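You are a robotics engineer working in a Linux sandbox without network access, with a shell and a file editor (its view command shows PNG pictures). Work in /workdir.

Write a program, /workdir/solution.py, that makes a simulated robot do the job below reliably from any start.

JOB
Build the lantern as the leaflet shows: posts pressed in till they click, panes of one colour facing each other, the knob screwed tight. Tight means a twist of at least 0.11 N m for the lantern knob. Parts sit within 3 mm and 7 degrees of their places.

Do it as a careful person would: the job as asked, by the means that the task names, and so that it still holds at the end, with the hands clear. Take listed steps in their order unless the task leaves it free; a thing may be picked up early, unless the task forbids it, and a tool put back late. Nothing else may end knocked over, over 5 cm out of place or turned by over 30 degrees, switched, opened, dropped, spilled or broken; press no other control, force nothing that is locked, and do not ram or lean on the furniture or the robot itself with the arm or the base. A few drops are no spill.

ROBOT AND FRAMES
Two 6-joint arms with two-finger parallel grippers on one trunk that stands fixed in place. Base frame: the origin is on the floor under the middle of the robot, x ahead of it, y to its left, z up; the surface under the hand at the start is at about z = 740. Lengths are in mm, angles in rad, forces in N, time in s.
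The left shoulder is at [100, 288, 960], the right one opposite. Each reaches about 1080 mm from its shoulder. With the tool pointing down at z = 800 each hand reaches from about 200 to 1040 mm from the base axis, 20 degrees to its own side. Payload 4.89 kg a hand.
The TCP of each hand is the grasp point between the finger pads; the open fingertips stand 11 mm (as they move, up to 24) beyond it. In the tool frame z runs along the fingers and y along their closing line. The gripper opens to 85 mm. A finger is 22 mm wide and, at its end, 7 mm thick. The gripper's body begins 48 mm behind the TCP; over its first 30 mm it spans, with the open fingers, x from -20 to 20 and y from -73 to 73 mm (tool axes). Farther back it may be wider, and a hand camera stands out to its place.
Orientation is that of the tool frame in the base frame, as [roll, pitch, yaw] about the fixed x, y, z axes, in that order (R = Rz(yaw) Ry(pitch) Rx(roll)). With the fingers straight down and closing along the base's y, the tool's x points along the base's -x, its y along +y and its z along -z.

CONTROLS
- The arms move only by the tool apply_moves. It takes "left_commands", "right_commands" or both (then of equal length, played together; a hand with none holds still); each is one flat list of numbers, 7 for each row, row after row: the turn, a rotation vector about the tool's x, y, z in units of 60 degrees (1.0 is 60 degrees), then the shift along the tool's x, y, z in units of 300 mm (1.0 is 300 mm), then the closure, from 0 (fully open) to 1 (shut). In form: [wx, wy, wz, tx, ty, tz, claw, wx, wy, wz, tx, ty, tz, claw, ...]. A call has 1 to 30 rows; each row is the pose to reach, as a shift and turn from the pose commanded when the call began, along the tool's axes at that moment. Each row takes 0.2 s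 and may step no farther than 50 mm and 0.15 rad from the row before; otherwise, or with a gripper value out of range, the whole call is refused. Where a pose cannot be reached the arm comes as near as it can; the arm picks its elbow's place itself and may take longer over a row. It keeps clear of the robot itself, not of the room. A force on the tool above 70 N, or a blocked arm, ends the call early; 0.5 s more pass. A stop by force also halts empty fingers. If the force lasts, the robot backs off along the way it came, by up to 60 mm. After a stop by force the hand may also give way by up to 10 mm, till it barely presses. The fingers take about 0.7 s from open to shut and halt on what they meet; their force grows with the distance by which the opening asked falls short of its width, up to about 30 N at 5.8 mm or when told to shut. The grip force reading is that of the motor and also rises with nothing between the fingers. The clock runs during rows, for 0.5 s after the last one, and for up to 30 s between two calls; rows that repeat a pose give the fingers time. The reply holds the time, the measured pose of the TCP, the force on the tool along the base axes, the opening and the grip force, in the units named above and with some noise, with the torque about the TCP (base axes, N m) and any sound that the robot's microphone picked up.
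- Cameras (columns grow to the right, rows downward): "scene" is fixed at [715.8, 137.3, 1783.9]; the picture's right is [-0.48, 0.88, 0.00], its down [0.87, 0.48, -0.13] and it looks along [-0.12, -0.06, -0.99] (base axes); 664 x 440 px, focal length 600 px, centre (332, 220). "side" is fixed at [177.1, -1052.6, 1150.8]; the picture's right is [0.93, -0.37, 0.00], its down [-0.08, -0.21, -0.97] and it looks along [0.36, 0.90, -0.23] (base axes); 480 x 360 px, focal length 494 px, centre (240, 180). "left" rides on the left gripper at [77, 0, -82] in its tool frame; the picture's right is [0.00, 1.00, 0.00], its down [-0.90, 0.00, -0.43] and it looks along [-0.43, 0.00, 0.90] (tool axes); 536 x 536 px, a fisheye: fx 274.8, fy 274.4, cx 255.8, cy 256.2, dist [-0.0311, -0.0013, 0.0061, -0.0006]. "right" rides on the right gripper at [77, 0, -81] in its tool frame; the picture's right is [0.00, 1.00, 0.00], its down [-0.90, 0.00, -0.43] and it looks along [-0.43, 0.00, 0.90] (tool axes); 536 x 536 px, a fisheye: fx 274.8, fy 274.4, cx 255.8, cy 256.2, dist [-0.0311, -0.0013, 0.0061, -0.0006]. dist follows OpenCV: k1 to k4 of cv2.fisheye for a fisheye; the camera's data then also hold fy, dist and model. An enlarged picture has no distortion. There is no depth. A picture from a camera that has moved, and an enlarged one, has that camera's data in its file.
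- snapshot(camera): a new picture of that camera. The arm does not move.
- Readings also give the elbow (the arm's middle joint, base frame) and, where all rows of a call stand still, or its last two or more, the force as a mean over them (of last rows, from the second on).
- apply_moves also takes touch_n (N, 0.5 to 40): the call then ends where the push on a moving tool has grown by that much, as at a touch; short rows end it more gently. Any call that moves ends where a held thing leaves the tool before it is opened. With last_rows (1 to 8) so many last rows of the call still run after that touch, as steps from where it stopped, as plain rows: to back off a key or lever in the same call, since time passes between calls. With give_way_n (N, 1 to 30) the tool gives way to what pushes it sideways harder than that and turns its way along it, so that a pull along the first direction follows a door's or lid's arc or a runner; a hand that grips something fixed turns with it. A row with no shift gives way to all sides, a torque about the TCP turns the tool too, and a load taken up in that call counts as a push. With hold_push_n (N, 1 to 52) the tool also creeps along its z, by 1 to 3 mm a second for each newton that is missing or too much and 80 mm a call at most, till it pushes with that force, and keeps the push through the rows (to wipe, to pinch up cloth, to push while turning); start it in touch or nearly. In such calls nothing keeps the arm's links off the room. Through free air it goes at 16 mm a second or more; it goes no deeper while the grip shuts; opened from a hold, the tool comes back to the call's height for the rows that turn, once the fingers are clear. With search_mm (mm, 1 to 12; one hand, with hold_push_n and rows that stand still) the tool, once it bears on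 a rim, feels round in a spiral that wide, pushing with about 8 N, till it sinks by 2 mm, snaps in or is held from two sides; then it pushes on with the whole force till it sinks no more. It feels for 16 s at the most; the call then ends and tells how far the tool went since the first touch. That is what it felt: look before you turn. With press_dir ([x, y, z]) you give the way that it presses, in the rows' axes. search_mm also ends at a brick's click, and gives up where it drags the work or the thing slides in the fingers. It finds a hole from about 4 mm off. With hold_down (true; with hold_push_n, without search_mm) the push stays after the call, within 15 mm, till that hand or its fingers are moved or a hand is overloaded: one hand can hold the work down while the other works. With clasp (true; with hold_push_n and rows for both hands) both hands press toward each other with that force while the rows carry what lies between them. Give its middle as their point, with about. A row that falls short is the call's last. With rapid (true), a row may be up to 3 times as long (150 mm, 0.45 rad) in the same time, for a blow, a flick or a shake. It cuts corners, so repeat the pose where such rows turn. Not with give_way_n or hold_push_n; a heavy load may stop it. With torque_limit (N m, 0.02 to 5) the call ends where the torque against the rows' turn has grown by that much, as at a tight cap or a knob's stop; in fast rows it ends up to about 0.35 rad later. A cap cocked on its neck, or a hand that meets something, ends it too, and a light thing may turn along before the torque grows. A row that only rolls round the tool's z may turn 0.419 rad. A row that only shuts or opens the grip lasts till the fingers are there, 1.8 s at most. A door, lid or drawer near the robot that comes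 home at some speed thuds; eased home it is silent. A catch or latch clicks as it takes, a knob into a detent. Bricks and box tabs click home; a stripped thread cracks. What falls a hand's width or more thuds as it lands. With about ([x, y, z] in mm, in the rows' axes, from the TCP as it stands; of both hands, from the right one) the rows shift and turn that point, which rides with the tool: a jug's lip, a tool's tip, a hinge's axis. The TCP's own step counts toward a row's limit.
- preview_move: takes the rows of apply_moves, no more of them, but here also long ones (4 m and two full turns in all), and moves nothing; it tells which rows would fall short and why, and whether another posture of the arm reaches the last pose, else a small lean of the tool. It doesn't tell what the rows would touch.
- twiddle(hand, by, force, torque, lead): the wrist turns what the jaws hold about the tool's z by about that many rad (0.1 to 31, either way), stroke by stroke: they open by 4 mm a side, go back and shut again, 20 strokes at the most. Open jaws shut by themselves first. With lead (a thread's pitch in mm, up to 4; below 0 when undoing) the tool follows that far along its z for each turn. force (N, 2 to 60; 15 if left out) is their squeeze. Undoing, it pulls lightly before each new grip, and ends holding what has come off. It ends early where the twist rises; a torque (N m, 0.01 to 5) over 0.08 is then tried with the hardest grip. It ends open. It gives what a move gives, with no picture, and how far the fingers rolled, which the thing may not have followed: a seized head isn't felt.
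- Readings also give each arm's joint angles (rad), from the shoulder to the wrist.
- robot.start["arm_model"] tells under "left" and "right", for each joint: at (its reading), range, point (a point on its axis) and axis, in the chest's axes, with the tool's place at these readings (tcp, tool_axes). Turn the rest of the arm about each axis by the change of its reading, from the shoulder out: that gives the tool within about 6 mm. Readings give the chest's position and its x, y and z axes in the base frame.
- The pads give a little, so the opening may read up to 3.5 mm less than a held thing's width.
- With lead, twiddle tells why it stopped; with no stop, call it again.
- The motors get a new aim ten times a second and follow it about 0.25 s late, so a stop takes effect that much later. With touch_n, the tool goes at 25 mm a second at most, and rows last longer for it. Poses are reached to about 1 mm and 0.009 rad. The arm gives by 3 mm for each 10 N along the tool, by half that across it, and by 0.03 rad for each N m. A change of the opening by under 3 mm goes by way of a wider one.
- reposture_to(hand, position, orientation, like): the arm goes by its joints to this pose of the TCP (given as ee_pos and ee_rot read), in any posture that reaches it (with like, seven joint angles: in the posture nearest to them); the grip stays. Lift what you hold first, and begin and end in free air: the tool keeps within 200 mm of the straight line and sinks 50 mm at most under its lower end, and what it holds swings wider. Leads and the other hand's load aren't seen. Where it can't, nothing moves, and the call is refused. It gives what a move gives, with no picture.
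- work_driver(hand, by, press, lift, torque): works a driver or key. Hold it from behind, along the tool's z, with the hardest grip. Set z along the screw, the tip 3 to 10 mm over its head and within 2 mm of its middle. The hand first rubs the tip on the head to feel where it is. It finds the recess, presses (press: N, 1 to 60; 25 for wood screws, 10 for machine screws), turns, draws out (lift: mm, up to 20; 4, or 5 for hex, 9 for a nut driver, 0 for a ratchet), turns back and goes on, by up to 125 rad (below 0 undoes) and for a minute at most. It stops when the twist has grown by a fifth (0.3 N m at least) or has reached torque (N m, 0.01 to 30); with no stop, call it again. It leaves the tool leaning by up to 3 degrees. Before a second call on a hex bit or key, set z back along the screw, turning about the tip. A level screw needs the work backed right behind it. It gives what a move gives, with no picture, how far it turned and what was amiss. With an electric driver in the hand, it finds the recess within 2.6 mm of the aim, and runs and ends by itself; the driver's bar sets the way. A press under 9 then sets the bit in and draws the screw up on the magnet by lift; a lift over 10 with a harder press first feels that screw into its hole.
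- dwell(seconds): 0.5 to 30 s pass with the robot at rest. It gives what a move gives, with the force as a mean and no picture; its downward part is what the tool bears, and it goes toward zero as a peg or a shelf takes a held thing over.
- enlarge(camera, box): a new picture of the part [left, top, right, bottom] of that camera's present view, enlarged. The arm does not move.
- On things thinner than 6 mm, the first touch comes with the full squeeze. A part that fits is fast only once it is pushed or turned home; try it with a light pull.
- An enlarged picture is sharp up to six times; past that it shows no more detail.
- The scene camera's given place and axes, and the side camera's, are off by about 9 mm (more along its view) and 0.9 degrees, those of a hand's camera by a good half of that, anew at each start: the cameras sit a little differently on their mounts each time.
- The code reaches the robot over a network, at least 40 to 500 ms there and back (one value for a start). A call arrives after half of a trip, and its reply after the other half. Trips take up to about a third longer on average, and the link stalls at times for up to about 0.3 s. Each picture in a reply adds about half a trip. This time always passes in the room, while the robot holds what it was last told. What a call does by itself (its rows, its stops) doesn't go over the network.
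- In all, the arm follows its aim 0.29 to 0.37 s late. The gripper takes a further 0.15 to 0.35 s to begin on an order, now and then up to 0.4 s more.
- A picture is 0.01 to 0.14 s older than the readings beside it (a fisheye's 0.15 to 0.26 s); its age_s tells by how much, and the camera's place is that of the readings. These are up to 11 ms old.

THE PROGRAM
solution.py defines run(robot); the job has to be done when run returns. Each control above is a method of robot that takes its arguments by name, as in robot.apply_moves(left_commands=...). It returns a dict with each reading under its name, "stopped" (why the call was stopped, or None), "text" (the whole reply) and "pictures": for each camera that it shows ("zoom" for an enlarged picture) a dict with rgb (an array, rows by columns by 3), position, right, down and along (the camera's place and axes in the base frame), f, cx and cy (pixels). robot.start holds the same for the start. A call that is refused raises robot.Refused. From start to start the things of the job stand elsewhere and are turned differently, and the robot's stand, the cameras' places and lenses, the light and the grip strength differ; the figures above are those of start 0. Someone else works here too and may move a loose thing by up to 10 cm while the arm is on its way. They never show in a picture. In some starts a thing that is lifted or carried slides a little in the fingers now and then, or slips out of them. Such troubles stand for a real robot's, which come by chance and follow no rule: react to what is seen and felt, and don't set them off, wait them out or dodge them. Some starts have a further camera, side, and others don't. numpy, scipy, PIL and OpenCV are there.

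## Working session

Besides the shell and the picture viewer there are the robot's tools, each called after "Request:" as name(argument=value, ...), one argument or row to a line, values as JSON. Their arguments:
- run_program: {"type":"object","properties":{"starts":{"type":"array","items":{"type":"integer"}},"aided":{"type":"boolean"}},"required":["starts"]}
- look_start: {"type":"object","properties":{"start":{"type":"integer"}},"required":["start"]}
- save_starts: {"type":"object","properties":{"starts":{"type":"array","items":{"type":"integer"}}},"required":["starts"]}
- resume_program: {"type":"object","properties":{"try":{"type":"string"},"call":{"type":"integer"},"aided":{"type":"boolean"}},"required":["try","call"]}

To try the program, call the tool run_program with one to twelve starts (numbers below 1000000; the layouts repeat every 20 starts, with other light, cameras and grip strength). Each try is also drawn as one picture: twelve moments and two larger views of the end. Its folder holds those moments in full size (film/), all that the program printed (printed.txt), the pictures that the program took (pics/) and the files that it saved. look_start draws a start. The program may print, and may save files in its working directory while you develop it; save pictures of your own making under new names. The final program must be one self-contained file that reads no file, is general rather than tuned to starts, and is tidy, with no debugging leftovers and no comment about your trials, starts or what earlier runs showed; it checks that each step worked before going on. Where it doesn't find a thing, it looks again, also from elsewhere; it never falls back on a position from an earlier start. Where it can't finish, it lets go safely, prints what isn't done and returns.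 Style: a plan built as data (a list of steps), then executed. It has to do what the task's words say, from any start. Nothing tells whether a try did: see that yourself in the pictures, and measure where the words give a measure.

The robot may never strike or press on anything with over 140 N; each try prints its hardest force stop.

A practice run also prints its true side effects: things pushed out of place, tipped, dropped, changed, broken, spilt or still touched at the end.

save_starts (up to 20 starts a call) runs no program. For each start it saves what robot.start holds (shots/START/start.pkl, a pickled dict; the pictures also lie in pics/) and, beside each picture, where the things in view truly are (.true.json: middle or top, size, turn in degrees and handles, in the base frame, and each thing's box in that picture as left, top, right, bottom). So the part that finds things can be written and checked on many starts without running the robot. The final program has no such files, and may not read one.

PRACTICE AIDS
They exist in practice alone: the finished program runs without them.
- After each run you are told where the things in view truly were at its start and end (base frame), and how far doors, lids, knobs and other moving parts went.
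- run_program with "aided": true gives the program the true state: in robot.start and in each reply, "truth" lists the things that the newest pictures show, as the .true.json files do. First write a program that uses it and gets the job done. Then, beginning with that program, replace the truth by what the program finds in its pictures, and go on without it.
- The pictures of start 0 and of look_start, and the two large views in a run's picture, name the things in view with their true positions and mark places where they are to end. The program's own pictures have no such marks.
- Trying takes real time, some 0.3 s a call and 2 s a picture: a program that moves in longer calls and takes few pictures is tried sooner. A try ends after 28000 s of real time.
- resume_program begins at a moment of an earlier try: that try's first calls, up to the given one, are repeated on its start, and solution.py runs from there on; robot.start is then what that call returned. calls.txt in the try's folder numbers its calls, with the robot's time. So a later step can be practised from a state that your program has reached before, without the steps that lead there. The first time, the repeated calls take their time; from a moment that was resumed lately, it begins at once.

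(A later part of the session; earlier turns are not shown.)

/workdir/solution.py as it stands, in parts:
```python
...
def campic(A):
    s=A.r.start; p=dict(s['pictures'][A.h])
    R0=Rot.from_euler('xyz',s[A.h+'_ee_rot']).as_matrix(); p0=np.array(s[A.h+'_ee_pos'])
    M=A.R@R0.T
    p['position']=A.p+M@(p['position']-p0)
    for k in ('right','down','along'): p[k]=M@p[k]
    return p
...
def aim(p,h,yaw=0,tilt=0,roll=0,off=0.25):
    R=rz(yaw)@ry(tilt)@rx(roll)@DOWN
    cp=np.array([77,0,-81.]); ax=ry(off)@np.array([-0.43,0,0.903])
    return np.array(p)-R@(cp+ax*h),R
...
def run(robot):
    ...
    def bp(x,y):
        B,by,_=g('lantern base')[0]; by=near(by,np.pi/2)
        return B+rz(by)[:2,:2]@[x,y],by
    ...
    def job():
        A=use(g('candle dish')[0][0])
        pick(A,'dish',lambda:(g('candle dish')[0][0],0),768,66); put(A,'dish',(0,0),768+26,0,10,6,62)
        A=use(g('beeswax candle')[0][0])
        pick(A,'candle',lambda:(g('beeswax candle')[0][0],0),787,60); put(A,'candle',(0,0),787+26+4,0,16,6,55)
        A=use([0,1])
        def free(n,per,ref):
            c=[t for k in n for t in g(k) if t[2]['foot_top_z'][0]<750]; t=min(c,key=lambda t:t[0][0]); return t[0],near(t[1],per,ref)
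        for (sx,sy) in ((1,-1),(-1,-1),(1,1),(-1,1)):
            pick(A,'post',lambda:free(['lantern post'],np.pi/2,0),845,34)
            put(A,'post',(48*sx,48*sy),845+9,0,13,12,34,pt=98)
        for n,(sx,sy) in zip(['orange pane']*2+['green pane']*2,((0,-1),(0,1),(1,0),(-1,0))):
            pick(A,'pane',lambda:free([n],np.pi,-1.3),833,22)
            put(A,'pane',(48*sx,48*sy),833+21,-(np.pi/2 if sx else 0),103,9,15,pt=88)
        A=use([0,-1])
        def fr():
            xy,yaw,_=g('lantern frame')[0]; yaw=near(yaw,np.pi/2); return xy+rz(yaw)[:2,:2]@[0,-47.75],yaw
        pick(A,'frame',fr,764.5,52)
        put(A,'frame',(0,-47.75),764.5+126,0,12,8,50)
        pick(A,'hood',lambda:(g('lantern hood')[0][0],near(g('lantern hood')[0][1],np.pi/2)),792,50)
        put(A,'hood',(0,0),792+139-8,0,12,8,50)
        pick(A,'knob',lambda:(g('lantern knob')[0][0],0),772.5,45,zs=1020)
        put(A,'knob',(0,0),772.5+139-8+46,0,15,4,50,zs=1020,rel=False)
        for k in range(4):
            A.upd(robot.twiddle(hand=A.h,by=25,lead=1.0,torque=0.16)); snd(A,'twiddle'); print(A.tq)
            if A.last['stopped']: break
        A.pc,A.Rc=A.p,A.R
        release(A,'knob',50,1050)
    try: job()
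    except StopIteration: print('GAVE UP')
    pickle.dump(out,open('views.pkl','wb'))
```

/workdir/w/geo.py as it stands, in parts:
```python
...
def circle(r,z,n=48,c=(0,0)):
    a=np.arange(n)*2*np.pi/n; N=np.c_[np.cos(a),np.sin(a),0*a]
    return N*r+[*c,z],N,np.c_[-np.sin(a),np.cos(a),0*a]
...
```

```bash
cd /workdir; cat > w/core.py <<'E'
import cv2
import numpy as np
from scipy.ndimage import gaussian_filter1d, map_coordinates
from scipy.spatial.transform import Rotation

UP = np.array([0.0, 0.0, 1.0])
QUARTER = np.pi / 2


def turn(vector):
    return Rotation.from_rotvec(vector).as_matrix()


def spin(yaw):
    return turn([0, 0, yaw])


def pointing_down(yaw):
    return spin(yaw) @ np.diag([-1.0, 1.0, -1.0])


def nearest(angle, period, wanted=0.0):
    return wanted + (angle - wanted + period / 2) % period - period / 2


class Pose:
    """A rigid placement: position p and rotation R."""

    def __init__(self, p, R=None):
        self.p = np.array(p, float)
        self.R = np.eye(3) if R is None else R

    def __call__(self, points):
        return np.asarray(points, float) @ self.R.T + self.p

    def __mul__(self, other):
        return Pose(self(other.p), self.R @ other.R)

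    def inverse(self):
        return Pose(-self.p @ self.R, self.R.T)

    def shifted(self, by):
        return Pose(self.p + by, self.R)

    @property
    def yaw(self):
        return np.arctan2(-self.R[0, 1], self.R[1, 1])


class Trouble(Exception):
    """Something did not go as planned."""


class Hand:
    def __init__(self, robot, side):
        self.robot, self.side = robot, side
        self.sounds = ""
        self.read(robot.start)
        self.aim, self.opening = self.tool, 85.0
        self.home = self.tool.p
        self.lens = robot.start["pictures"][side]
        axes = np.array([self.lens[k] for k in ("right", "down", "along")]).T
        self.mount = self.tool.inverse() * Pose(self.lens["position"], axes)

    def read(self, reply):
        self.reply = reply
        get = lambda key: np.array(reply[f"{self.side}_{key}"], float)
        self.tool = Pose(get("ee_pos"), Rotation.from_euler("xyz", get("ee_rot")).as_matrix())
        self.width, self.force, self.torque = float(get("gripper_width")), get("wrist_force"), get("ft_torque")
        self.stopped = reply.get("stopped")
        self.sounds += "".join(l for l in reply.get("text", "").split("\n") if l.startswith("heard"))

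    def play(self, poses, **options):
        back, rows = self.aim.inverse(), []
        for pose in poses:
            step = back * pose
            rows += [*Rotation.from_matrix(step.R).as_rotvec() / (np.pi / 3), *step.p / 300, 1 - self.opening / 85]
        self.read(self.robot.apply_moves(**{f"{self.side}_commands": [float(v) for v in rows]}, **options))
        end = poses[-1]
        slack = Rotation.from_matrix(end.R.T @ self.tool.R).as_rotvec()
        if self.stopped or "hold_push_n" in options or "give_way_n" in options:
            self.aim = Pose(self.tool.p, end.R if np.linalg.norm(slack) < 0.03 else self.tool.R)
        else:
            self.aim = Pose(end.p + 0.2 * (self.tool.p - end.p), end.R @ turn(0.15 * slack))

    def move(self, goal, step=45.0, rest=0, **options):
        start = self.aim
        shift, swing = goal.p - start.p, nearest(goal.yaw, 2 * np.pi) - nearest(start.yaw, 2 * np.pi)
        lean = Rotation.from_matrix((spin(swing) @ start.R).T @ goal.R).as_rotvec()
        count = int(max(np.linalg.norm(shift) / step, (abs(swing) + np.linalg.norm(lean)) / 0.14)) + 1
        poses = [Pose(start.p + shift * t, spin(swing * t) @ start.R @ turn(lean * t)) for t in np.arange(1, count + 1) / count]
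        poses += [goal] * rest
        for first in range(0, len(poses), 30):
            self.play(poses[first:first + 30], **options)
            if self.stopped:
                break

    def grip(self, opening):
        self.opening = opening
        self.play([self.aim])

    def project(self, points):
        d = (self.tool * self.mount).inverse()(points)
        r = np.hypot(d[:, 0], d[:, 1]) + 1e-9
        th = np.arctan2(r, d[:, 2]); k = self.lens["dist"]
        td = th * (1 + k[0] * th**2 + k[1] * th**4 + k[2] * th**6 + k[3] * th**8)
        return d[:, :2] * (td / r)[:, None] * [self.lens["f"], self.lens["fy"]] + [self.lens["cx"], self.lens["cy"]]

    def zoom(self, points):
        uv = np.clip(self.project(points), 0, 536)
        size = min(max(np.ptp(uv, axis=0).max(), 60), 440)
        corner = np.clip((uv.min(0) + uv.max(0) - size) / 2, 0, 536 - size)
        box = [int(v) for v in (*corner, *(corner + size))]
        return self.robot.enlarge(camera=self.side, box=box)["pictures"]["zoom"]
E
cat > w/gather.py <<'E'
import pickle
# name: truth name, grasp (y offset, z), opening, period, half, height, foot z
K={'dish':('candle dish',0,24.5,66,0,25,16,0),'candle':('beeswax candle',0,38,60,0,20,59,0),'post':('lantern post',0,88,34,QUARTER,8,119,7),
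   'orange':('orange pane',0,78,22,np.pi,44,98,5),'green':('green pane',0,78,22,np.pi,44,98,5),'frame':('lantern frame',-47.75,24.5,52,QUARTER,65,13,0),
   'hood':('lantern hood',0,52,50,QUARTER,42,58,0),'knob':('lantern knob',0,32.5,45,0,14,28,0)}
def ring(pose,half,zs):
    a=np.arange(8)*np.pi/4
    return pose([[half*np.cos(t),half*np.sin(t),z] for t in a for z in zs])
def run(robot):
    out=[]; LOG=open('log.txt','w')
    def log(*a): print(*a,file=LOG,flush=True)
    H={s:Hand(robot,s) for s in('left','right')}
    S={'T':robot.start['truth']}
    def upd(r):
        T=r.get('truth') or []
        old=[u for u in S['T'] if not any(t['name']==u['name'] and (not t['name'].endswith(('post','pane','vane')) or np.linalg.norm(np.subtract(t['centre'],u['centre']))<25) for t in T)]
        S['T']=T+[u for u in old if not u['name'].endswith(('post','pane')) or sum(t['name']==u['name'] for t in T)<(4 if 'post' in u['name'] else 2)]
    def g(n):
        for h in H.values(): pass
        return [t for t in S['T'] if t['name']==n]
    def P(t): return Pose([*t['centre'][:2],t['foot_top_z'][0]],spin(np.radians(t['yaw'])))
    def mv(h,*a,**k):
        h.move(*a,**k); upd(h.reply)
        x=[l[:110] for l in h.reply['text'].split('\n') if not l.startswith(('left_','right_','chest','t:','left j','right j'))]
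        if x: log('   ',h.side,h.reply['t'],h.tool.p,x)
    def keep(h,tag,pic):
        pic=dict(pic); pic['rgb']=cv2.imencode('.png',pic['rgb'],[cv2.IMWRITE_PNG_COMPRESSION,1])[1]
        out.append(dict(side=h.side,tag=tag,pic=pic,p=h.tool.p,R=h.tool.R,width=h.width,truth=S['T']))
    def zoom(h,tag,pts): keep(h,tag,h.zoom(pts))
    def snap(h,tag):
        r=robot.snapshot(camera=h.side); h.read(r); upd(r); keep(h,tag,r['pictures'][h.side])
    def base(): 
        b=P(g('lantern base')[0]); return Pose(b.p,spin(nearest(b.yaw,QUARTER)))
    cur=[None]
    def use(side):
        o=H['left' if side=='right' else 'right']
        if cur[0]!=side:
            y=max(o.home[1],360) if o.side=='left' else -400
            mv(o,Pose([*o.aim.p[:2],max(o.aim.p[2],1040)],o.aim.R)); mv(o,Pose([480,y,1070],pointing_down(0)))
        cur[0]=side; return H[side]
    def align(h,want,reach,tol=.4,drop=1.0):
        tip=want([0,0,reach])
        for i in range(4):
            e=h.tool([0,0,reach])-tip
            if np.hypot(*e[:2])<tol: break
            mv(h,Pose(h.aim.p-[e[0]*.8,e[1]*.8,drop],want.R))
        log('   align',i,(h.tool([0,0,reach])-tip).round(2))
    def calib(h):
        b=base(); c=b([0,0,26])
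        mv(h,Pose([*h.aim.p[:2],1060],h.aim.R))
        for yaw,roll,tilt,d in((0,0,0,360),(1.3,0,0,330),(0,.3,0,310),(0,0,-.3,290),(-1.3,0,0,330)):
            R=spin(yaw)@turn([roll,tilt,0])@pointing_down(0)
            p=c-R@(h.mount.p+d*np.array([-.15,0,.99]))
            mv(h,Pose(p,R),rest=2); zoom(h,'calib',ring(b,110,[26]))
        mv(h,Pose([600,min(h.home[1],250) if h.side=='left' else -150,1070],pointing_down(0)),rest=2); snap(h,'survey')
    def part(kind,at,turn_,seat,entry,force):
        name,oy,gz,op,period,half,height,foot=K[kind]
        def where():
            c=[t for t in g(name) if t['foot_top_z'][0]<750]
            if not c: raise StopIteration
            return P(min(c,key=lambda t:t['centre'][0]))
        w=where(); b=base()
        side=min(H,key=lambda s:max(np.hypot(*(q.p[:2]-[60,420 if s=='left' else -420])) for q in(w,b)))
        h=use(side); log(kind,side)
        def grasp():
            w=where(); yaw=nearest(w.yaw,period,-1.3 if period>2 else 0) if period else 0
            if kind=='knob' and np.hypot(*(w.p-b.p)[:2])<190:
                d=b.p-w.p; yaw=nearest(np.arctan2(d[1],d[0]),np.pi)
                if d[0]<0: yaw=nearest(yaw+QUARTER,np.pi)
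            return w,Pose(w.p+spin(yaw)@[0,oy,gz],pointing_down(yaw))
        w,G=grasp(); zs=1010
        mv(h,Pose([*h.aim.p[:2],max(h.aim.p[2],zs)],h.aim.R)); h.opening=op
        L=G.shifted(UP*(height-gz+110)+G.R@[0,45 if period>2 else 0,0])
        mv(h,Pose([*L.p[:2],zs],G.R)); mv(h,L,rest=2)
        w,G=grasp(); zoom(h,kind+' look',ring(w,half*(1.41 if period==QUARTER else 1)+22,[0,height]))
        mv(h,G.shifted(UP*(height-gz+40))); align(h,G,0,.7)
        mv(h,Pose(h.aim.p+UP*(G.p[2]-h.tool.p[2]),G.R),step=5,touch_n=8,rest=1)
        log('  at',(h.tool.p-G.p).round(1))
        hz=half*(1.41 if period==QUARTER else 1)+6
        def held(hold): return ring(hold,hz,[-8,height]) if period<2 else hold([[x,y,z] for x in(-47,47) for y in(-5,5) for z in(-20,98)])
        w=Pose(where().p,spin(G.yaw))
        zoom(h,kind+' at',held(w))
        h.grip(0); upd(h.reply); log('  width',h.width)
        zoom(h,kind+' shut',held(w))
        rel=h.tool.inverse()*w
        mv(h,h.aim.shifted(UP*30),step=10); mv(h,Pose([*h.aim.p[:2],zs],G.R))
        def target():
            b=base(); yaw=nearest(b.yaw+turn_,np.pi)
            return b,Pose(b([*at,seat])+spin(yaw)@[0,oy,gz],pointing_down(yaw))
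        b,T=target()
        hov=T.shifted(UP*(entry+32))
        if kind=='frame':
            o=hov.shifted(T.R@[0,-170,0]+UP*20); mv(h,Pose([*o.p[:2],zs],T.R)); mv(h,o,rest=2); zoom(h,'frame aside',ring(b,105,[26,135])); mv(h,hov.shifted(UP*20))
        else: mv(h,Pose([*T.p[:2],max(zs,hov.p[2])],T.R))
        mv(h,hov,rest=2)
        if h.width<1.5: snap(h,'lost'); log('LOST'); raise StopIteration
        b,T=target()
        zoom(h,kind+' wide',ring(b,100,[26,seat+entry])); zoom(h,kind+' held',held(h.tool*rel))
        t=min(g(name),key=lambda t:np.linalg.norm(t['centre']-h.tool.p)); slid=h.tool.p[2]-t['foot_top_z'][0]-gz
        log('  slid',round(slid,1),'tilt',t['tilt'],'yaw',t['yaw'])
        if abs(slid)>1.5: T=T.shifted(UP*slid)
        if kind=='hood': T=Pose(T.p,spin(-nearest(np.radians(t['yaw'])-h.tool.yaw,QUARTER))@T.R)
        mv(h,T.shifted(UP*(entry+6))); align(h,T,gz-entry*(period<2))
        h.sounds=''
        mv(h,Pose(h.aim.p+UP*(T.p[2]-3-h.tool.p[2]),T.R),step=5,touch_n=force)
        log('  down',(h.tool([0,0,gz])-T([0,0,gz])).round(1),h.sounds)
        for k in range(2):
            if h.tool.p[2]-T.p[2]<1.5: break
            c=h.aim; r=1.5+k
            h.play([Pose(c.p+r*min(1,i/6)*np.array([np.cos(i*.52),np.sin(i*.52),0]),c.R) for i in range(1,25)]+[c]*2,hold_push_n=4 if kind!='post' else 12); upd(h.reply)
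            log('  wiggled',(h.tool([0,0,gz])-T([0,0,gz])).round(1),h.sounds,h.force)
            if h.tool.p[2]-T.p[2]>1.5:
                mv(h,Pose(h.aim.p+UP*(T.p[2]-3-h.tool.p[2]),T.R),step=5,touch_n=force); log('  down',(h.tool([0,0,gz])-T([0,0,gz])).round(1),h.sounds)
        zoom(h,kind+' seated',held(h.tool*rel))
        t=min(g(name),key=lambda t:np.linalg.norm(t['centre']-h.tool.p)); log('  truth',t['foot_top_z'],t['tilt'],'want',740+seat)
        if t['foot_top_z'][0]-740-seat>4: raise StopIteration
        h.grip(op); mv(h,h.aim.shifted(UP*(height-gz+90)),rest=2)
        zoom(h,kind+' after',ring(base(),100,[26,seat+height]))
    try:
        snap(H['right'],'start'); snap(H['left'],'start')
        calib(use('right')); calib(use('left'))
        part('dish',(0,0),0,26,5,5); part('candle',(0,0),0,30,12,5)
        for sx,sy in((1,-1),(1,1),(-1,-1),(-1,1)): part('post',(48*sx,48*sy),0,16,10,14)
        for k,sx,sy in(('orange',1,0),('green',0,1),('orange',-1,0),('green',0,-1)): part(k,(48*sx,48*sy),QUARTER*abs(sx),26,100,9)
        part('frame',(0,0),0,126,9,8); part('hood',(0,0),0,131,8,8); part('knob',(0,0),0,185,6,4)
        print('done')
    except StopIteration: print('GAVE UP')
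    pickle.dump(dict(views=out,lens={s:{k:v for k,v in h.lens.items() if k!='rgb'} for s,h in H.items()}),open('views.pkl','wb'))
E
cat w/core.py w/gather.py > solution.py; python3 -c "import solution"
```

```text
(no output)
```

Request:
run_program(
  starts=[2,7],
  aided=true,
)

```text
start 2: the program crashed; ended at 0 s after 1 calls; force stops 0; side effects: none; picture: runs/008_start2/film.png
truly, at the start (base frame, mm): lantern base middle [668.0, 35.0, 755.0], turned -81.0 degrees; candle dish middle [804.0, 66.0, 748.0], turned 45.0 degrees; beeswax candle middle [515.0, 170.0, 769.0], turned 65.0 degrees; orange pane middle [610.0, 309.0, 794.0], turned -74.0 degrees; orange pane middle [699.0, 335.0, 794.0], turned -74.0 degrees; green pane middle [654.0, 322.0, 794.0], turned -74.0 degrees; green pane middle [743.0, 348.0, 794.0], turned -74.0 degrees; lantern frame middle [752.0, -195.0, 746.0], turned -116.0 degrees; lantern hood middle [537.0, -122.0, 769.0], turned 86.0 degrees; lantern post middle [664.0, 163.0, 806.0], turned -96.0 degrees; lantern post middle [710.0, 159.0, 806.0], turned -96.0 degrees; lantern post middle [756.0, 154.0, 806.0], turned -96.0 degrees; lantern post middle [801.0, 149.0, 806.0], turned -96.0 degrees; lantern knob middle [557.0, 33.0, 754.0], turned -3.0 degrees; pane holder middle [677.0, 329.0, 752.0], turned 16.0 degrees; carousel vane middle [634.0, -373.0, 763.0], turned 90.0 degrees
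truly, at the end (base frame, mm): lantern base middle [668.0, 35.0, 755.0], turned -81.0 degrees; candle dish middle [804.0, 66.0, 748.0], turned 45.0 degrees; beeswax candle middle [515.0, 170.0, 769.0], turned 65.0 degrees; orange pane middle [610.0, 309.0, 794.0], turned -74.0 degrees; orange pane middle [699.0, 335.0, 794.0], turned -74.0 degrees; green pane middle [654.0, 322.0, 794.0], turned -74.0 degrees; green pane middle [743.0, 348.0, 794.0], turned -74.0 degrees; lantern frame middle [752.0, -195.0, 746.0], turned -116.0 degrees; lantern hood middle [537.0, -122.0, 769.0], turned 86.0 degrees; lantern post middle [664.0, 163.0, 806.0], turned -96.0 degrees; lantern post middle [710.0, 159.0, 806.0], turned -96.0 degrees; lantern post middle [756.0, 154.0, 806.0], turned -96.0 degrees; lantern post middle [801.0, 149.0, 806.0], turned -96.0 degrees; lantern knob middle [557.0, 33.0, 754.0], turned -3.0 degrees; pane holder middle [677.0, 329.0, 752.0], turned 16.0 degrees; carousel vane middle [634.0, -373.0, 763.0], turned 90.0 degrees
Traceback (most recent call last):
  File "solution.py", line 234, in run
    snap(H['right'],'start'); snap(H['left'],'start')
    ~~~~^^^^^^^^^^^^^^^^^^^^
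  File "solution.py", line 145, in snap
    r=robot.snapshot(camera=h.side); h.read(r); upd(r); keep(h,tag,r['pictures'][h.side])
                                     ~~~~~~^^^
  File "solution.py", line 68, in read
    self.tool = Pose(get("ee_pos"), Rotation.from_euler("xyz", get("ee_rot")).as_matrix())
                     ~~~^^^^^^^^^^
  File "solution.py", line 67, in <lambda>
    get = lambda key: np.array(reply[f"{self.side}_{key}"], float)
                               ~~~~~^^^^^^^^^^^^^^^^^^^^^^
KeyError: 'right_ee_pos'

start 7: the program crashed; ended at 0 s after 1 calls; force stops 0; side effects: none; picture: runs/008_start7/film.png
truly, at the start (base frame, mm): lantern base middle [339.0, 250.0, 755.0], turned 96.0 degrees; candle dish middle [530.0, -56.0, 748.0], turned 59.0 degrees; beeswax candle middle [374.0, -62.0, 769.0], turned -47.0 degrees; orange pane middle [476.0, 218.0, 794.0], turned -80.0 degrees; orange pane middle [566.0, 235.0, 794.0], turned -80.0 degrees; green pane middle [521.0, 227.0, 794.0], turned -80.0 degrees; green pane middle [611.0, 243.0, 794.0], turned -80.0 degrees; lantern frame middle [617.0, -223.0, 746.0], turned 166.0 degrees; lantern hood middle [367.0, -174.0, 769.0], turned -61.0 degrees; lantern post middle [505.0, 70.0, 806.0], turned -74.0 degrees; lantern post middle [549.0, 83.0, 806.0], turned -74.0 degrees; lantern post middle [593.0, 96.0, 806.0], turned -74.0 degrees; lantern post middle [637.0, 109.0, 806.0], turned -74.0 degrees; lantern knob middle [477.0, -248.0, 754.0], turned 29.0 degrees; post holder middle [571.0, 90.0, 748.0], turned 16.0 degrees; lantern leaflet middle [831.0, -8.0, 873.0], turned -89.0 degrees
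truly, at the end (base frame, mm): lantern base middle [339.0, 250.0, 755.0], turned 96.0 degrees; candle dish middle [530.0, -56.0, 748.0], turned 59.0 degrees; beeswax candle middle [374.0, -62.0, 769.0], turned -47.0 degrees; orange pane middle [476.0, 218.0, 794.0], turned -80.0 degrees; orange pane middle [566.0, 235.0, 794.0], turned -80.0 degrees; green pane middle [521.0, 227.0, 794.0], turned -80.0 degrees; green pane middle [611.0, 243.0, 794.0], turned -80.0 degrees; lantern frame middle [617.0, -223.0, 746.0], turned 166.0 degrees; lantern hood middle [367.0, -174.0, 769.0], turned -61.0 degrees; lantern post middle [505.0, 70.0, 806.0], turned -74.0 degrees; lantern post middle [549.0, 83.0, 806.0], turned -74.0 degrees; lantern post middle [593.0, 96.0, 806.0], turned -74.0 degrees; lantern post middle [637.0, 109.0, 806.0], turned -74.0 degrees; lantern knob middle [477.0, -248.0, 754.0], turned 29.0 degrees; post holder middle [571.0, 90.0, 748.0], turned 16.0 degrees; lantern leaflet middle [831.0, -8.0, 873.0], turned -89.0 degrees
Traceback (most recent call last):
  File "solution.py", line 234, in run
    snap(H['right'],'start'); snap(H['left'],'start')
    ~~~~^^^^^^^^^^^^^^^^^^^^
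  File "solution.py", line 145, in snap
    r=robot.snapshot(camera=h.side); h.read(r); upd(r); keep(h,tag,r['pictures'][h.side])
                                     ~~~~~~^^^
  File "solution.py", line 68, in read
    self.tool = Pose(get("ee_pos"), Rotation.from_euler("xyz", get("ee_rot")).as_matrix())
                     ~~~^^^^^^^^^^
  File "solution.py", line 67, in <lambda>
    get = lambda key: np.array(reply[f"{self.side}_{key}"], float)
                               ~~~~~^^^^^^^^^^^^^^^^^^^^^^
KeyError: 'right_ee_pos'
```

```bash
cd /workdir; sed -i 's/r=robot.snapshot(camera=h.side); h.read(r); upd(r)/r=robot.snapshot(camera=h.side); upd(r)/' w/gather.py; cat w/core.py w/gather.py > solution.py
```

```text
(no output)
```

Request:
run_program(
  starts=[2],
  aided=true,
)

```text
start 2: the program ran to its end; ended at 440 s after 362 calls; force stops 0; side effects: none; picture: runs/009_start2/film.png
truly, at the start (base frame, mm): lantern base middle [668.0, 35.0, 755.0], turned -81.0 degrees; candle dish middle [804.0, 66.0, 748.0], turned 45.0 degrees; beeswax candle middle [515.0, 170.0, 769.0], turned 65.0 degrees; orange pane middle [610.0, 309.0, 794.0], turned -74.0 degrees; orange pane middle [699.0, 335.0, 794.0], turned -74.0 degrees; green pane middle [654.0, 322.0, 794.0], turned -74.0 degrees; green pane middle [743.0, 348.0, 794.0], turned -74.0 degrees; lantern frame middle [752.0, -195.0, 746.0], turned -116.0 degrees; lantern hood middle [537.0, -122.0, 769.0], turned 86.0 degrees; lantern post middle [664.0, 163.0, 806.0], turned -96.0 degrees; lantern post middle [710.0, 159.0, 806.0], turned -96.0 degrees; lantern post middle [756.0, 154.0, 806.0], turned -96.0 degrees; lantern post middle [801.0, 149.0, 806.0],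 turned -96.0 degrees; lantern knob middle [557.0, 33.0, 754.0], turned -3.0 degrees; pane holder middle [677.0, 329.0, 752.0], turned 16.0 degrees; carousel vane middle [634.0, -373.0, 763.0], turned 90.0 degrees
truly, at the end (base frame, mm): lantern base middle [666.0, 32.0, 755.0], turned -81.0 degrees; candle dish middle [666.0, 32.0, 774.0], turned 54.0 degrees; beeswax candle middle [665.0, 32.0, 799.0], turned 74.0 degrees; orange pane middle [713.0, 40.0, 815.0], turned -81.0 degrees; orange pane middle [619.0, 25.0, 815.0], turned -81.0 degrees; green pane middle [658.0, 79.0, 815.0], turned 9.0 degrees; green pane middle [674.0, -16.0, 815.0], turned 9.0 degrees; lantern frame middle [666.0, 32.0, 873.0], turned -81.0 degrees; lantern hood middle [667.0, 32.0, 900.0], turned 99.0 degrees; lantern post middle [721.0, -8.0, 816.0], turned -81.0 degrees; lantern post middle [705.0, 87.0, 816.0], turned -80.0 degrees; lantern post middle [626.0, -23.0, 816.0], turned -81.0 degrees; lantern post middle [611.0, 72.0, 816.0], turned -81.0 degrees; lantern knob middle [557.0, 33.0, 754.0], turned -3.0 degrees; post holder middle [733.0, 157.0, 748.0], turned -6.0 degrees; carousel vane middle [538.0, -373.0, 763.0], turned 90.0 degrees
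GAVE UP
```

```bash
cd /workdir; cat runs/009_start2/log.txt | cut -c1-220
```

```text
dish left
   align 3 [-0.6  0.5 27.5]
  at [0.9 0.7 1.1]
  width 50.0
  slid 1.1 tilt 0 yaw 54.0
   align 3 [-0.7  -0.99  6.6 ]
    left 70.9 [667.8  34.6 794.1] ['stopped in row 2 (left hand): the force on the tool changed by as much as was asked; the commanded pose now li']
  down [-0.2 -0.4  3.6] 
  wiggled [-0.4 -0.9  1.5]  [-0.5 -1.   3.3]
  wiggled [ 0.1 -1.   1.5]  [ 0.5 -0.6  0.1]
  truth [766.0, 783.0] 1 want 766
candle left
   align 1 [-0.3  0.5 60.2]
  at [ 0.4  0.2 -0.3]
  width 40.2
  slid 0.8 tilt 0 yaw 74.0
   align 3 [-0.84  0.37 13.9 ]
    left 112.1 [665.4  33.7 808.1] ['stopped in row 4 (left hand): the force on the tool changed by as much as was asked; the commanded pose now li']
  down [-0.5  0.7  0.1] 
  truth [770.0, 829.0] 0 want 770
post left
   align 2 [ 0.1  0.3 68.8]
  at [-1.3  0.7 -0.8]
  width 16.1
  slid 28.8 tilt 1 yaw -81.0
   align 3 [-0.14  1.21 11.8 ]
    left 140.4 [721.4  -6.5 872.7] ['heard: snap']
  down [ 0.5  0.5 -0.1] heard: snap
  truth [756.0, 875.0] 0 want 756
post left
   align 3 [ 0.5 -0.6 67.2]
  at [-0.7 -1.1 -0.3]
  width 16.1
  slid 1.9 tilt 0 yaw -81.0
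   align 1 [ 0.25  0.11 14.6 ]
    left 167.6 [707.2  86.7 853.2] ['stopped in row 4 (left hand): the force on the tool changed by as much as was asked; the commanded pose now li']
  down [ 1.  -0.7  7.3] 
  wiggled [ 1.  -1.7 -0.1] heard: snap [-3.7  2.  11. ]
  truth [756.0, 875.0] 1 want 756
post left
   align 2 [ 0.6  0.1 67.4]
  at [-0.3  0.6 -0.1]
  width 15.9
  slid 0.0 tilt 0 yaw -81.0
   align 1 [ 0.12 -0.2  14.6 ]
    left 199.2 [626.6 -23.2 843.9] ['heard: snap']
  down [-0.5 -0.4 -0.1] heard: snap
  truth [756.0, 875.0] 0 want 756
post left
   align 0 [-0.4 -0.2 72. ]
  at [ 1.5 -0.1 -1.7]
  width 16.0
  slid -1.7 tilt 0 yaw -81.0
   align 3 [ 0.03  0.36 11.8 ]
    left 226.4 [611.9  72.1 842.2] ['heard: snap']
  down [ 0.4  0.4 -0.1] heard: snap
  truth [756.0, 875.0] 0 want 756
orange left
   align 2 [-0.2 -0.4 58. ]
  at [ 0.4 -0.6 -0.9]
  width 2.8
  slid 28.9 tilt 0 yaw -81.0
   align 0 [  0.27  -0.23 105.1 ]
  down [-0.4 -0.1  0.1] 
  truth [766.0, 864.0] 0 want 766
green left
   align 3 [-0.3  0.6 55.7]
  at [ 1.4 -0.4  0.4]
  width 2.8
  slid 0.3 tilt 0 yaw 9.0
   align 1 [-1.000e-02 -2.900e-01  1.042e+02]
  down [-0.1 -0.3  0.6] 
  truth [766.0, 864.0] 0 want 766
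orange left
   align 1 [ 0.1 -0.2 59.3]
  at [-0.2  0.9 -1.3]
  width 2.8
  slid -0.9 tilt 0 yaw -81.0
   align 3 [ -0.41   0.19 101.9 ]
  down [ 0.1  0.8 -1.5] 
  truth [766.0, 864.0] 0 want 766
green left
   align 1 [ 0.6 -0.3 57.9]
  at [0.1 0.3 1.6]
  width 2.9
  slid 2.1 tilt 0 yaw 9.0
   align 3 [  0.72  -0.32 101.8 ]
  down [ 0.3 -0.6 -0.5] 
  truth [766.0, 864.0] 0 want 766
frame right
   align 1 [ 0.13  0.52 28.  ]
  at [ 2.   0.7 -1. ]
  width 34.0
  slid -0.8 tilt 0 yaw -81.0
   align 0 [-0.24  0.09 15.1 ]
  down [ 0.7  0.2 -0.8] 
  truth [866.0, 879.0] 0 want 866
hood left
   align 1 [ 0.1 -0.5 44.4]
  at [-0.5 -1.1  1. ]
  width 32.2
  slid 0.9 tilt 0 yaw 99.0
   align 3 [ 0.2  -0.03 10.8 ]
    left 421.2 [666.3  31.8 924.2] ['stopped in row 3 (left hand): the force on the tool changed by as much as was asked; the commanded pose now li']
  down [ 0.3 -0.2  1.2] 
  truth [871.0, 929.0] 0 want 871
knob left
   align 1 [-0.1 -0.3 32.4]
    left 432.0 [557.4  32.6 795.2] ['stopped in row 5 (left hand): the force on the tool changed by as much as was asked; the commanded pose now li']
  at [ 0.4 -0.4 22.7]
  width 0.0
LOST
```

```bash
cd /workdir; cat > w/exp_servo.py <<'E'
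import pickle
def run(robot):
    h=Hand(robot,'right'); out={}; pics=[]
    def play(poses,**o):
        h.play(poses,**o)
        if not h.stopped: h.aim=poses[-1]
    def go(goal,**o):
        s=h.aim; n=int(max(np.linalg.norm(goal.p-s.p)/40,abs(goal.yaw-s.yaw)/.13))+1
        play([Pose(s.p+(goal.p-s.p)*t,pointing_down(s.yaw+(goal.yaw-s.yaw)*t)) for t in np.arange(1,n+1)/n],**o)
    def rec(k): out.setdefault(k,[]).append(np.r_[h.aim.p,h.tool.p,Rotation.from_matrix(h.tool.R@h.aim.R.T).as_rotvec(),h.reply['right_joint angles']])
    h.opening=45
    side=robot.start['pictures']['side']
    p=np.array([450,-330,1000.])
    for yaw in (1.21-QUARTER,1.21):
        go(Pose(p,pointing_down(yaw)))
        d=p+[0,0,150]-side['position']; u=side['cx']+side['f']*(d@side['right'])/(d@side['along']); v=side['cy']+side['f']*(d@side['down'])/(d@side['along'])
        pics.append((robot.enlarge(camera='side',box=[int(u-125),int(max(0,v-125)),int(u+125),int(v+125)])['pictures']['zoom'],h.tool.p,h.tool.R))
    p=np.array([620,-20,950.]); R=pointing_down(0.3)
    go(Pose(p,R))
    for i in range(4): play([h.aim]); rec('hold')
    for i in range(24): play([h.aim.shifted([0,0,-1.5])]); rec('down')
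    for k,ax in(('x',[1,0,0]),('y',[0,1,0])):
        for s in [1]*12+[-1]*20+[1]*8: play([h.aim.shifted(np.array(ax)*.25*s)]); rec(k)
    c=h.aim; rng=np.random.default_rng(0)
    for i in range(20):
        q=c.shifted([*rng.uniform(-1,1,2),0]); play([q.shifted([0,0,8])]); play([q.shifted([0,0,4]),q]); rec('hop')
    for i in range(20):
        q=c.shifted([*rng.uniform(-1,1,2),0])
        play([q.shifted([r*np.cos(j*2.1),r*np.sin(j*2.1),0]) for j,r in enumerate([3,2.5,2,1.5,1,.5,0])]); rec('spiral')
    pickle.dump((out,pics),open('servo.pkl','wb'))
E
cat w/core.py w/exp_servo.py > solution.py
```

```text
(no output)
```

Request:
run_program(
  starts=[0],
  aided=true,
)

```text
start 0: the program ran to its end; ended at 182 s after 173 calls; force stops 0; side effects: none; picture: runs/010_start0/film.png
truly, at the start (base frame, mm): lantern base middle [663.0, 15.0, 755.0], turned -5.0 degrees; candle dish middle [485.0, 212.0, 748.0], turned -102.0 degrees; beeswax candle middle [478.0, 70.0, 769.0], turned -143.0 degrees; orange pane middle [602.0, 303.0, 794.0], turned -77.0 degrees; orange pane middle [691.0, 324.0, 794.0], turned -77.0 degrees; green pane middle [646.0, 314.0, 794.0], turned -77.0 degrees; green pane middle [736.0, 335.0, 794.0], turned -77.0 degrees; lantern frame middle [648.0, -160.0, 746.0], turned -25.0 degrees; lantern hood middle [482.0, -75.0, 769.0], turned 62.0 degrees; lantern post middle [612.0, 152.0, 806.0], turned -82.0 degrees; lantern post middle [658.0, 158.0, 806.0], turned -82.0 degrees; lantern post middle [703.0, 165.0, 806.0], turned -82.0 degrees; lantern post middle [749.0, 171.0, 806.0], turned -82.0 degrees; lantern knob middle [731.0, -291.0, 754.0], turned 136.0 degrees; pane holder middle [669.0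, 319.0, 752.0], turned 13.0 degrees; post holder middle [680.0, 162.0, 748.0], turned 8.0 degrees
truly, at the end (base frame, mm): lantern base middle [663.0, 15.0, 755.0], turned -5.0 degrees; candle dish middle [485.0, 212.0, 748.0], turned -102.0 degrees; beeswax candle middle [478.0, 70.0, 769.0], turned -143.0 degrees; orange pane middle [602.0, 303.0, 794.0], turned -77.0 degrees; orange pane middle [691.0, 324.0, 794.0], turned -77.0 degrees; green pane middle [646.0, 314.0, 794.0], turned -77.0 degrees; green pane middle [736.0, 335.0, 794.0], turned -77.0 degrees; lantern frame middle [648.0, -160.0, 746.0], turned -25.0 degrees; lantern hood middle [482.0, -75.0, 769.0], turned 62.0 degrees; lantern post middle [612.0, 152.0, 806.0], turned -82.0 degrees; lantern post middle [658.0, 158.0, 806.0], turned -82.0 degrees; lantern post middle [703.0, 165.0, 806.0], turned -82.0 degrees; lantern post middle [749.0, 171.0, 806.0], turned -82.0 degrees; lantern knob middle [731.0, -291.0, 754.0], turned 136.0 degrees; post holder middle [680.0, 162.0, 748.0], turned 8.0 degrees; pane holder middle [669.0, 319.0, 752.0], turned 13.0 degrees
```

```bash
cd /workdir; python3 - <<'E'
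import pickle,cv2,numpy as np
np.set_printoptions(linewidth=220,precision=1,suppress=True)
out,pics=pickle.load(open('runs/010_start0/servo.pkl','rb'))
for k,v in out.items():
    v=np.array(v); e=v[:,3:6]-v[:,:3]
    print(k)
    if k in 'xy': 
        i='xy'.index(k); print(' cmd',v[:,i]-v[0,i]); print(' got',v[:,3+i]-v[0,i])
    for i in range(3): print(' e'+'xyz'[i],e[:,i])
    for i in range(2): print(' r'+'xyz'[i],(v[:,6+i]*1000).round().astype(int))
ims=[]
for (p,tp,R),ax in zip(pics,(0,1)):
    im=cv2.resize(p['rgb'][...,::-1],None,fx=1.4,fy=1.4)
    def pr(q):
        d=tp+R@q-p['position']; return tuple(int(1.4*x) for x in (p['cx']+p['f']*(d@p['right'])/(d@p['along']),p['cy']+p['f']*(d@p['down'])/(d@p['along'])))
    for a in range(-150,151,25):
        for z in range(25,-351,-25):
            q=np.zeros(3); q[ax]=a; q[2]=z; cv2.circle(im,pr(q),2 if a and z%100 else 3,(0,0,255) if a and z%100 else (0,255,0),-1)
    ims.append(im)
cv2.imwrite('w/a.png',np.hstack(ims))
E
```

```text
hold
 ex [-2. -2. -2. -2.]
 ey [-1.9 -1.9 -1.9 -1.9]
 ez [0.4 0.4 0.4 0.4]
 rx [-1 -1 -1 -1]
 ry [-2 -2 -2 -2]
down
 ex [-1.3 -1.3 -0.7 -0.8  0.2  0.1  0.   0.2  0.4  0.6  0.3 -0.1  0.1 -0.2 -0.1  0.   0.  -0.2 -0.1  0.   0.1  0.1  0.   0.1]
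 ey [-1.5 -1.6 -0.2 -0.5  0.1 -0.1  0.1  0.  -0.7 -0.9 -0.9  0.2 -0.1  0.   0.2  0.  -0.2 -0.1 -0.2 -0.1 -0.1 -0.2  0.  -0.1]
 ez [-0.1  0.5  0.1 -0.1  0.3  0.1 -0.3  0.2 -0.6 -0.1  0.4 -0.2  0.3 -0.3  0.4 -0.2 -0.4  0.1 -0.8  0.  -0.6 -0.2  0.2 -0.2]
 rx [-3 -1 -3 -1 -1 -1 -1 -1 -1 -1 -1 -3 -1 -1 -1 -1 -1 -1 -1 -1 -1 -1 -1 -1]
 ry [-3 -2 -3 -2 -2 -2 -2 -2 -2 -2 -2 -3 -2 -2 -2 -2 -2 -2 -2 -2 -2 -2 -2 -2]
x
 cmd [ 0.   0.2  0.5  0.8  1.   1.2  1.5  1.8  2.   2.2  2.5  2.8  2.5  2.2  2.   1.8  1.5  1.2  1.   0.8  0.5  0.2  0.  -0.2 -0.5 -0.8 -1.  -1.2 -1.5 -1.8 -2.  -2.2 -2.  -1.8 -1.5 -1.2 -1.  -0.8 -0.5 -0.2]
 got [-0.6  0.2  0.5  0.9  0.6  1.5  2.   2.   2.   2.   2.   2.   2.   2.   2.4  2.   2.   1.1  1.1  1.1  1.1  0.6 -0.5 -0.5 -0.9 -0.9 -1.8 -1.8 -1.8 -1.8 -1.8 -1.9 -1.8 -1.8 -1.8 -1.8 -0.9 -0.2 -0.2 -0.2]
 ex [-0.6  0.   0.   0.1 -0.4  0.3  0.5  0.2 -0.  -0.3 -0.5 -0.8 -0.5 -0.3  0.4  0.2  0.5 -0.1  0.1  0.4  0.6  0.4 -0.5 -0.3 -0.4 -0.1 -0.8 -0.5 -0.2  0.   0.2  0.4  0.2  0.  -0.2 -0.5  0.1  0.5  0.2  0. ]
 ey [ 0.8  1.4  0.3  0.3  0.4  0.8 -0.4 -0.1 -0.1 -0.1 -0.1 -0.1 -0.1 -0.1 -1.1 -0.3 -0.3 -0.6 -0.6 -0.6 -0.6  0.2 -0.1 -0.1  0.4  0.5  0.2  0.2  0.1  0.2  0.2  0.2  0.2  0.2  0.2  0.2  0.6 -0.5 -0.5 -0.5]
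 ez [-0.3 -0.3  0.7 -0.4  0.8 -0.3 -0.4  0.7  0.8  0.8  0.7  0.7  0.7  0.7  0.7 -0.1 -0.1 -0.4 -0.3 -0.3 -0.3 -0.2 -0.3 -0.3 -0.3 -0.4 -0.3 -0.3 -0.3 -0.3 -0.3 -0.3 -0.3 -0.3 -0.3 -0.3 -0.2 -0.2 -0.1 -0.1]
 rx [-3 -1 -1 -1 -1 -1 -1 -1 -1 -1 -1 -1 -1 -1 -1 -3 -1 -1 -1 -1 -1 -3 -1 -1 -3 -1 -1 -1 -1 -1 -1 -1 -1 -1 -1 -1 -1 -1 -1 -1]
 ry [-3 -2 -2 -2 -2 -2 -2 -2 -2 -2 -2 -2 -2 -2 -2 -3 -2 -2 -2 -2 -2 -3 -2 -2 -3 -2 -2 -2 -2 -2 -2 -2 -2 -2 -2 -2 -2 -2 -2 -2]
y
 cmd [ 0.   0.2  0.5  0.8  1.   1.2  1.5  1.8  2.   2.2  2.5  2.8  2.5  2.2  2.   1.8  1.5  1.2  1.   0.8  0.5  0.2  0.  -0.2 -0.5 -0.8 -1.  -1.2 -1.5 -1.8 -2.  -2.2 -2.  -1.8 -1.5 -1.2 -1.  -0.8 -0.5 -0.2]
 got [-0.8 -0.8 -0.1 -0.1  0.9  1.1  1.1  1.2  1.2  2.1  2.9  2.9  2.1  2.1  2.1  1.4  1.4  1.4  0.6  0.6  0.6  0.6  0.6 -0.1 -0.1 -0.1 -0.1 -0.1 -0.8 -1.6 -1.6 -2.1 -2.1 -1.6 -0.9 -0.8 -0.8 -0.8 -0.8 -0.4]
 ex [ 0.   0.   0.9  1.   0.2  1.3  1.2 -0.3 -0.2  0.7  0.   0.   0.8  0.8  0.8 -0.3 -0.3 -0.3  0.4  0.3  0.4  0.3  0.3  0.8  0.7  0.7  0.7  0.7 -0.1  0.4  0.3 -0.5 -0.5  0.4 -0.1 -0.1 -0.1 -0.2 -0.1  0.5]
 ey [-0.8 -1.  -0.6 -0.8 -0.1 -0.1 -0.4 -0.5 -0.8 -0.1  0.4  0.1 -0.4 -0.2  0.1 -0.3 -0.1  0.2 -0.4 -0.2  0.1  0.3  0.6  0.1  0.4  0.6  0.9  1.1  0.8  0.1  0.4  0.1 -0.1  0.1  0.6  0.5  0.2  0.  -0.2 -0.1]
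 ez [-0.1 -0.1  0.  -0.1 -0.3  0.8  0.7  0.8  0.8 -0.5 -0.1 -0.1 -0.2 -0.2 -0.2 -0.4 -0.4 -0.4 -0.1 -0.1 -0.1 -0.1 -0.1 -0.2 -0.1 -0.1 -0.1 -0.1 -0.3 -0.2 -0.2 -0.4 -0.4 -0.2 -0.3 -0.3 -0.3 -0.3 -0.3 -0.2]
 rx [-1 -1 -1 -1 -3 -1 -1 -1 -1 -1 -3 -1 -1 -1 -1 -1 -1 -1 -1 -1 -1 -1 -1 -1 -1 -1 -1 -1 -1 -1 -1 -1 -1 -1 -3 -1 -1 -1 -1 -3]
 ry [-2 -2 -2 -2 -3 -2 -2 -2 -2 -2 -3 -2 -2 -2 -2 -2 -2 -2 -2 -2 -2 -2 -2 -2 -2 -2 -2 -2 -2 -2 -2 -2 -2 -2 -3 -2 -2 -2 -2 -3]
hop
 ex [ 0.1  0.6  0.3  0.7  0.3  0.8 -0.3  0.   0.4  0.2 -0.5  1.  -0.   0.7 -0.2 -1.1 -0.6 -0.3  0.5 -0.5]
 ey [ 0.4  0.3  0.1  0.2  0.7  0.7  0.1  0.1  0.5 -0.8  0.1  0.4  0.2 -0.1 -0.5 -0.5 -0.4  0.1  0.   0.2]
 ez [ 0.  -0.6 -0.2 -0.1  0.   0.4  0.2  0.6 -0.9  0.3 -0.7 -0.4  0.1 -0.7 -0.1  0.2  0.9 -0.1 -0.1  0.1]
 rx [-1 -1 -3 -3 -3 -3 -1 -1 -3 -1 -1 -3 -3 -3 -1 -1 -1 -3 -3 -1]
 ry [-2 -2 -3 -3 -3 -3 -2 -2 -3 -2 -2 -3 -3 -3 -2 -2 -2 -3 -3 -2]
spiral
 ex [-0.   0.1  0.1  0.5 -0.4 -0.2  0.1 -0.1 -0.3 -0.3 -0.2 -0.5 -0.3 -0.2 -0.3  0.3 -0.3  0.5 -0.6 -0.4]
 ey [-0.4  0.5  0.1 -0.1  0.3  0.2 -0.1 -0.3  0.5 -0.7  0.2 -0.4 -0.2 -0.2 -0.2  0.3  0.2  0.3  0.  -0.5]
 ez [ 0.5 -0.3 -0.1  0.2  0.   0.   0.1 -0.4  0.6 -0.6  0.6  0.1  0.3 -0.8 -0.1  0.1  0.1 -0.4  0.   0.1]
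 rx [-1 -1 -1 -1 -1 -1 -1 -1 -1 -1 -1 -1 -1 -1 -1 -1 -1 -1 -1 -1]
 ry [-2 -2 -2 -2 -2 -2 -2 -2 -2 -2 -2 -2 -2 -2 -2 -2 -2 -2 -2 -2]
```

View /workdir/w/a.png

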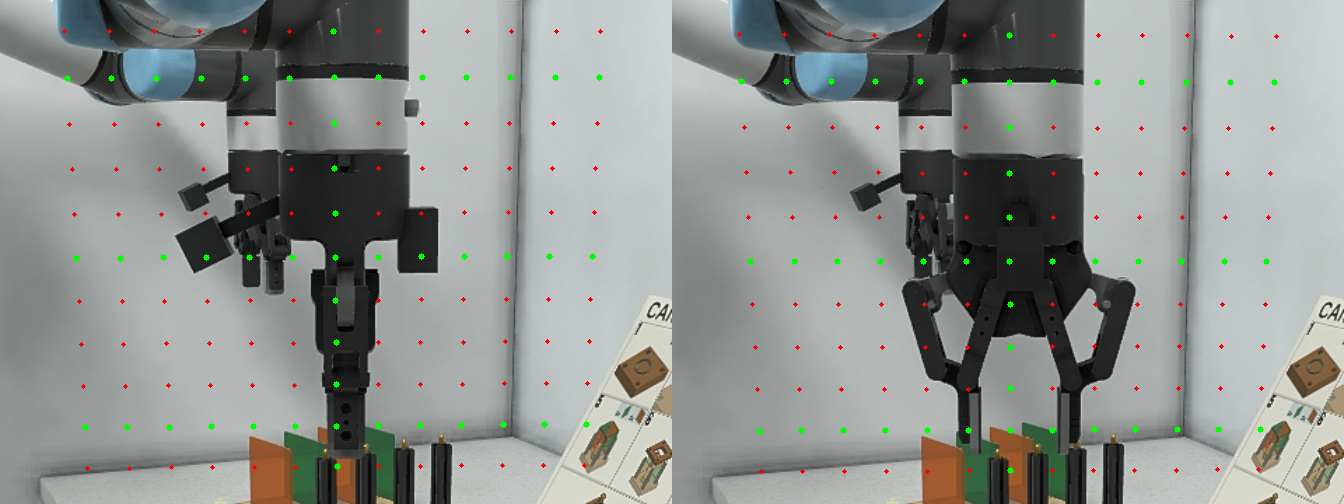

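```bash
cd /workdir; cat > w/exp_servo.py <<'E'
import pickle
def run(robot):
    h=Hand(robot,'right'); out={}
    def play(poses,**o):
        h.play(poses,**o)
        if not h.stopped: h.aim=poses[-1]
    def go(goal,step=45,**o):
        s=h.aim; n=int(max(np.linalg.norm(goal.p-s.p)/step,abs(goal.yaw-s.yaw)/.13)-1e-6)+1
        play([Pose(s.p+(goal.p-s.p)*t,pointing_down(s.yaw+(goal.yaw-s.yaw)*t)) for t in np.arange(1,n+1)/n],**o)
    def rec(k): out.setdefault(k,[]).append(np.r_[h.tool([0,0,40])-h.aim([0,0,40]),Rotation.from_matrix(h.tool.R@h.aim.R.T).as_rotvec()])
    rng=np.random.default_rng(1)
    for i in range(30):
        m='ABC'[i%3]; p=np.array([rng.uniform(400,680),rng.uniform(-250,50),1040]); R=pointing_down(rng.uniform(-1,1))
        go(Pose(p,R)); rec('0 far'); go(h.aim.shifted([0,0,-80]),step=30); rec('1 hover')
        lat=np.r_[rng.uniform(-2,2,2),0]
        if m=='A': go(h.aim.shifted(lat+[0,0,-30]),step=1.5)
        if m=='B': go(h.aim.shifted(lat+[0,0,-30]),step=5,touch_n=8)
        if m=='C':
            go(h.aim.shifted(lat+[0,0,-24]),step=8); go(h.aim.shifted([0,0,-6]),step=.6)
        rec(m+'2'); go(h.aim.shifted([0,0,-1.5])); rec(m+'3'); go(h.aim.shifted([0,0,-4.5]),step=1.5,touch_n=8); rec(m+'4')
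        go(h.aim.shifted([0,0,116]))
    for k in sorted(out):
        v=np.array(out[k]); print(k,'mean',v[:,:3].mean(0).round(2),'sd',v[:,:3].std(0).round(2),'max lat',np.hypot(v[:,0],v[:,1]).max().round(1),'rot sd',(v[:,3:].std(0)*1000).round(1))
E
cat w/core.py w/exp_servo.py > solution.py
```

```text
(no output)
```

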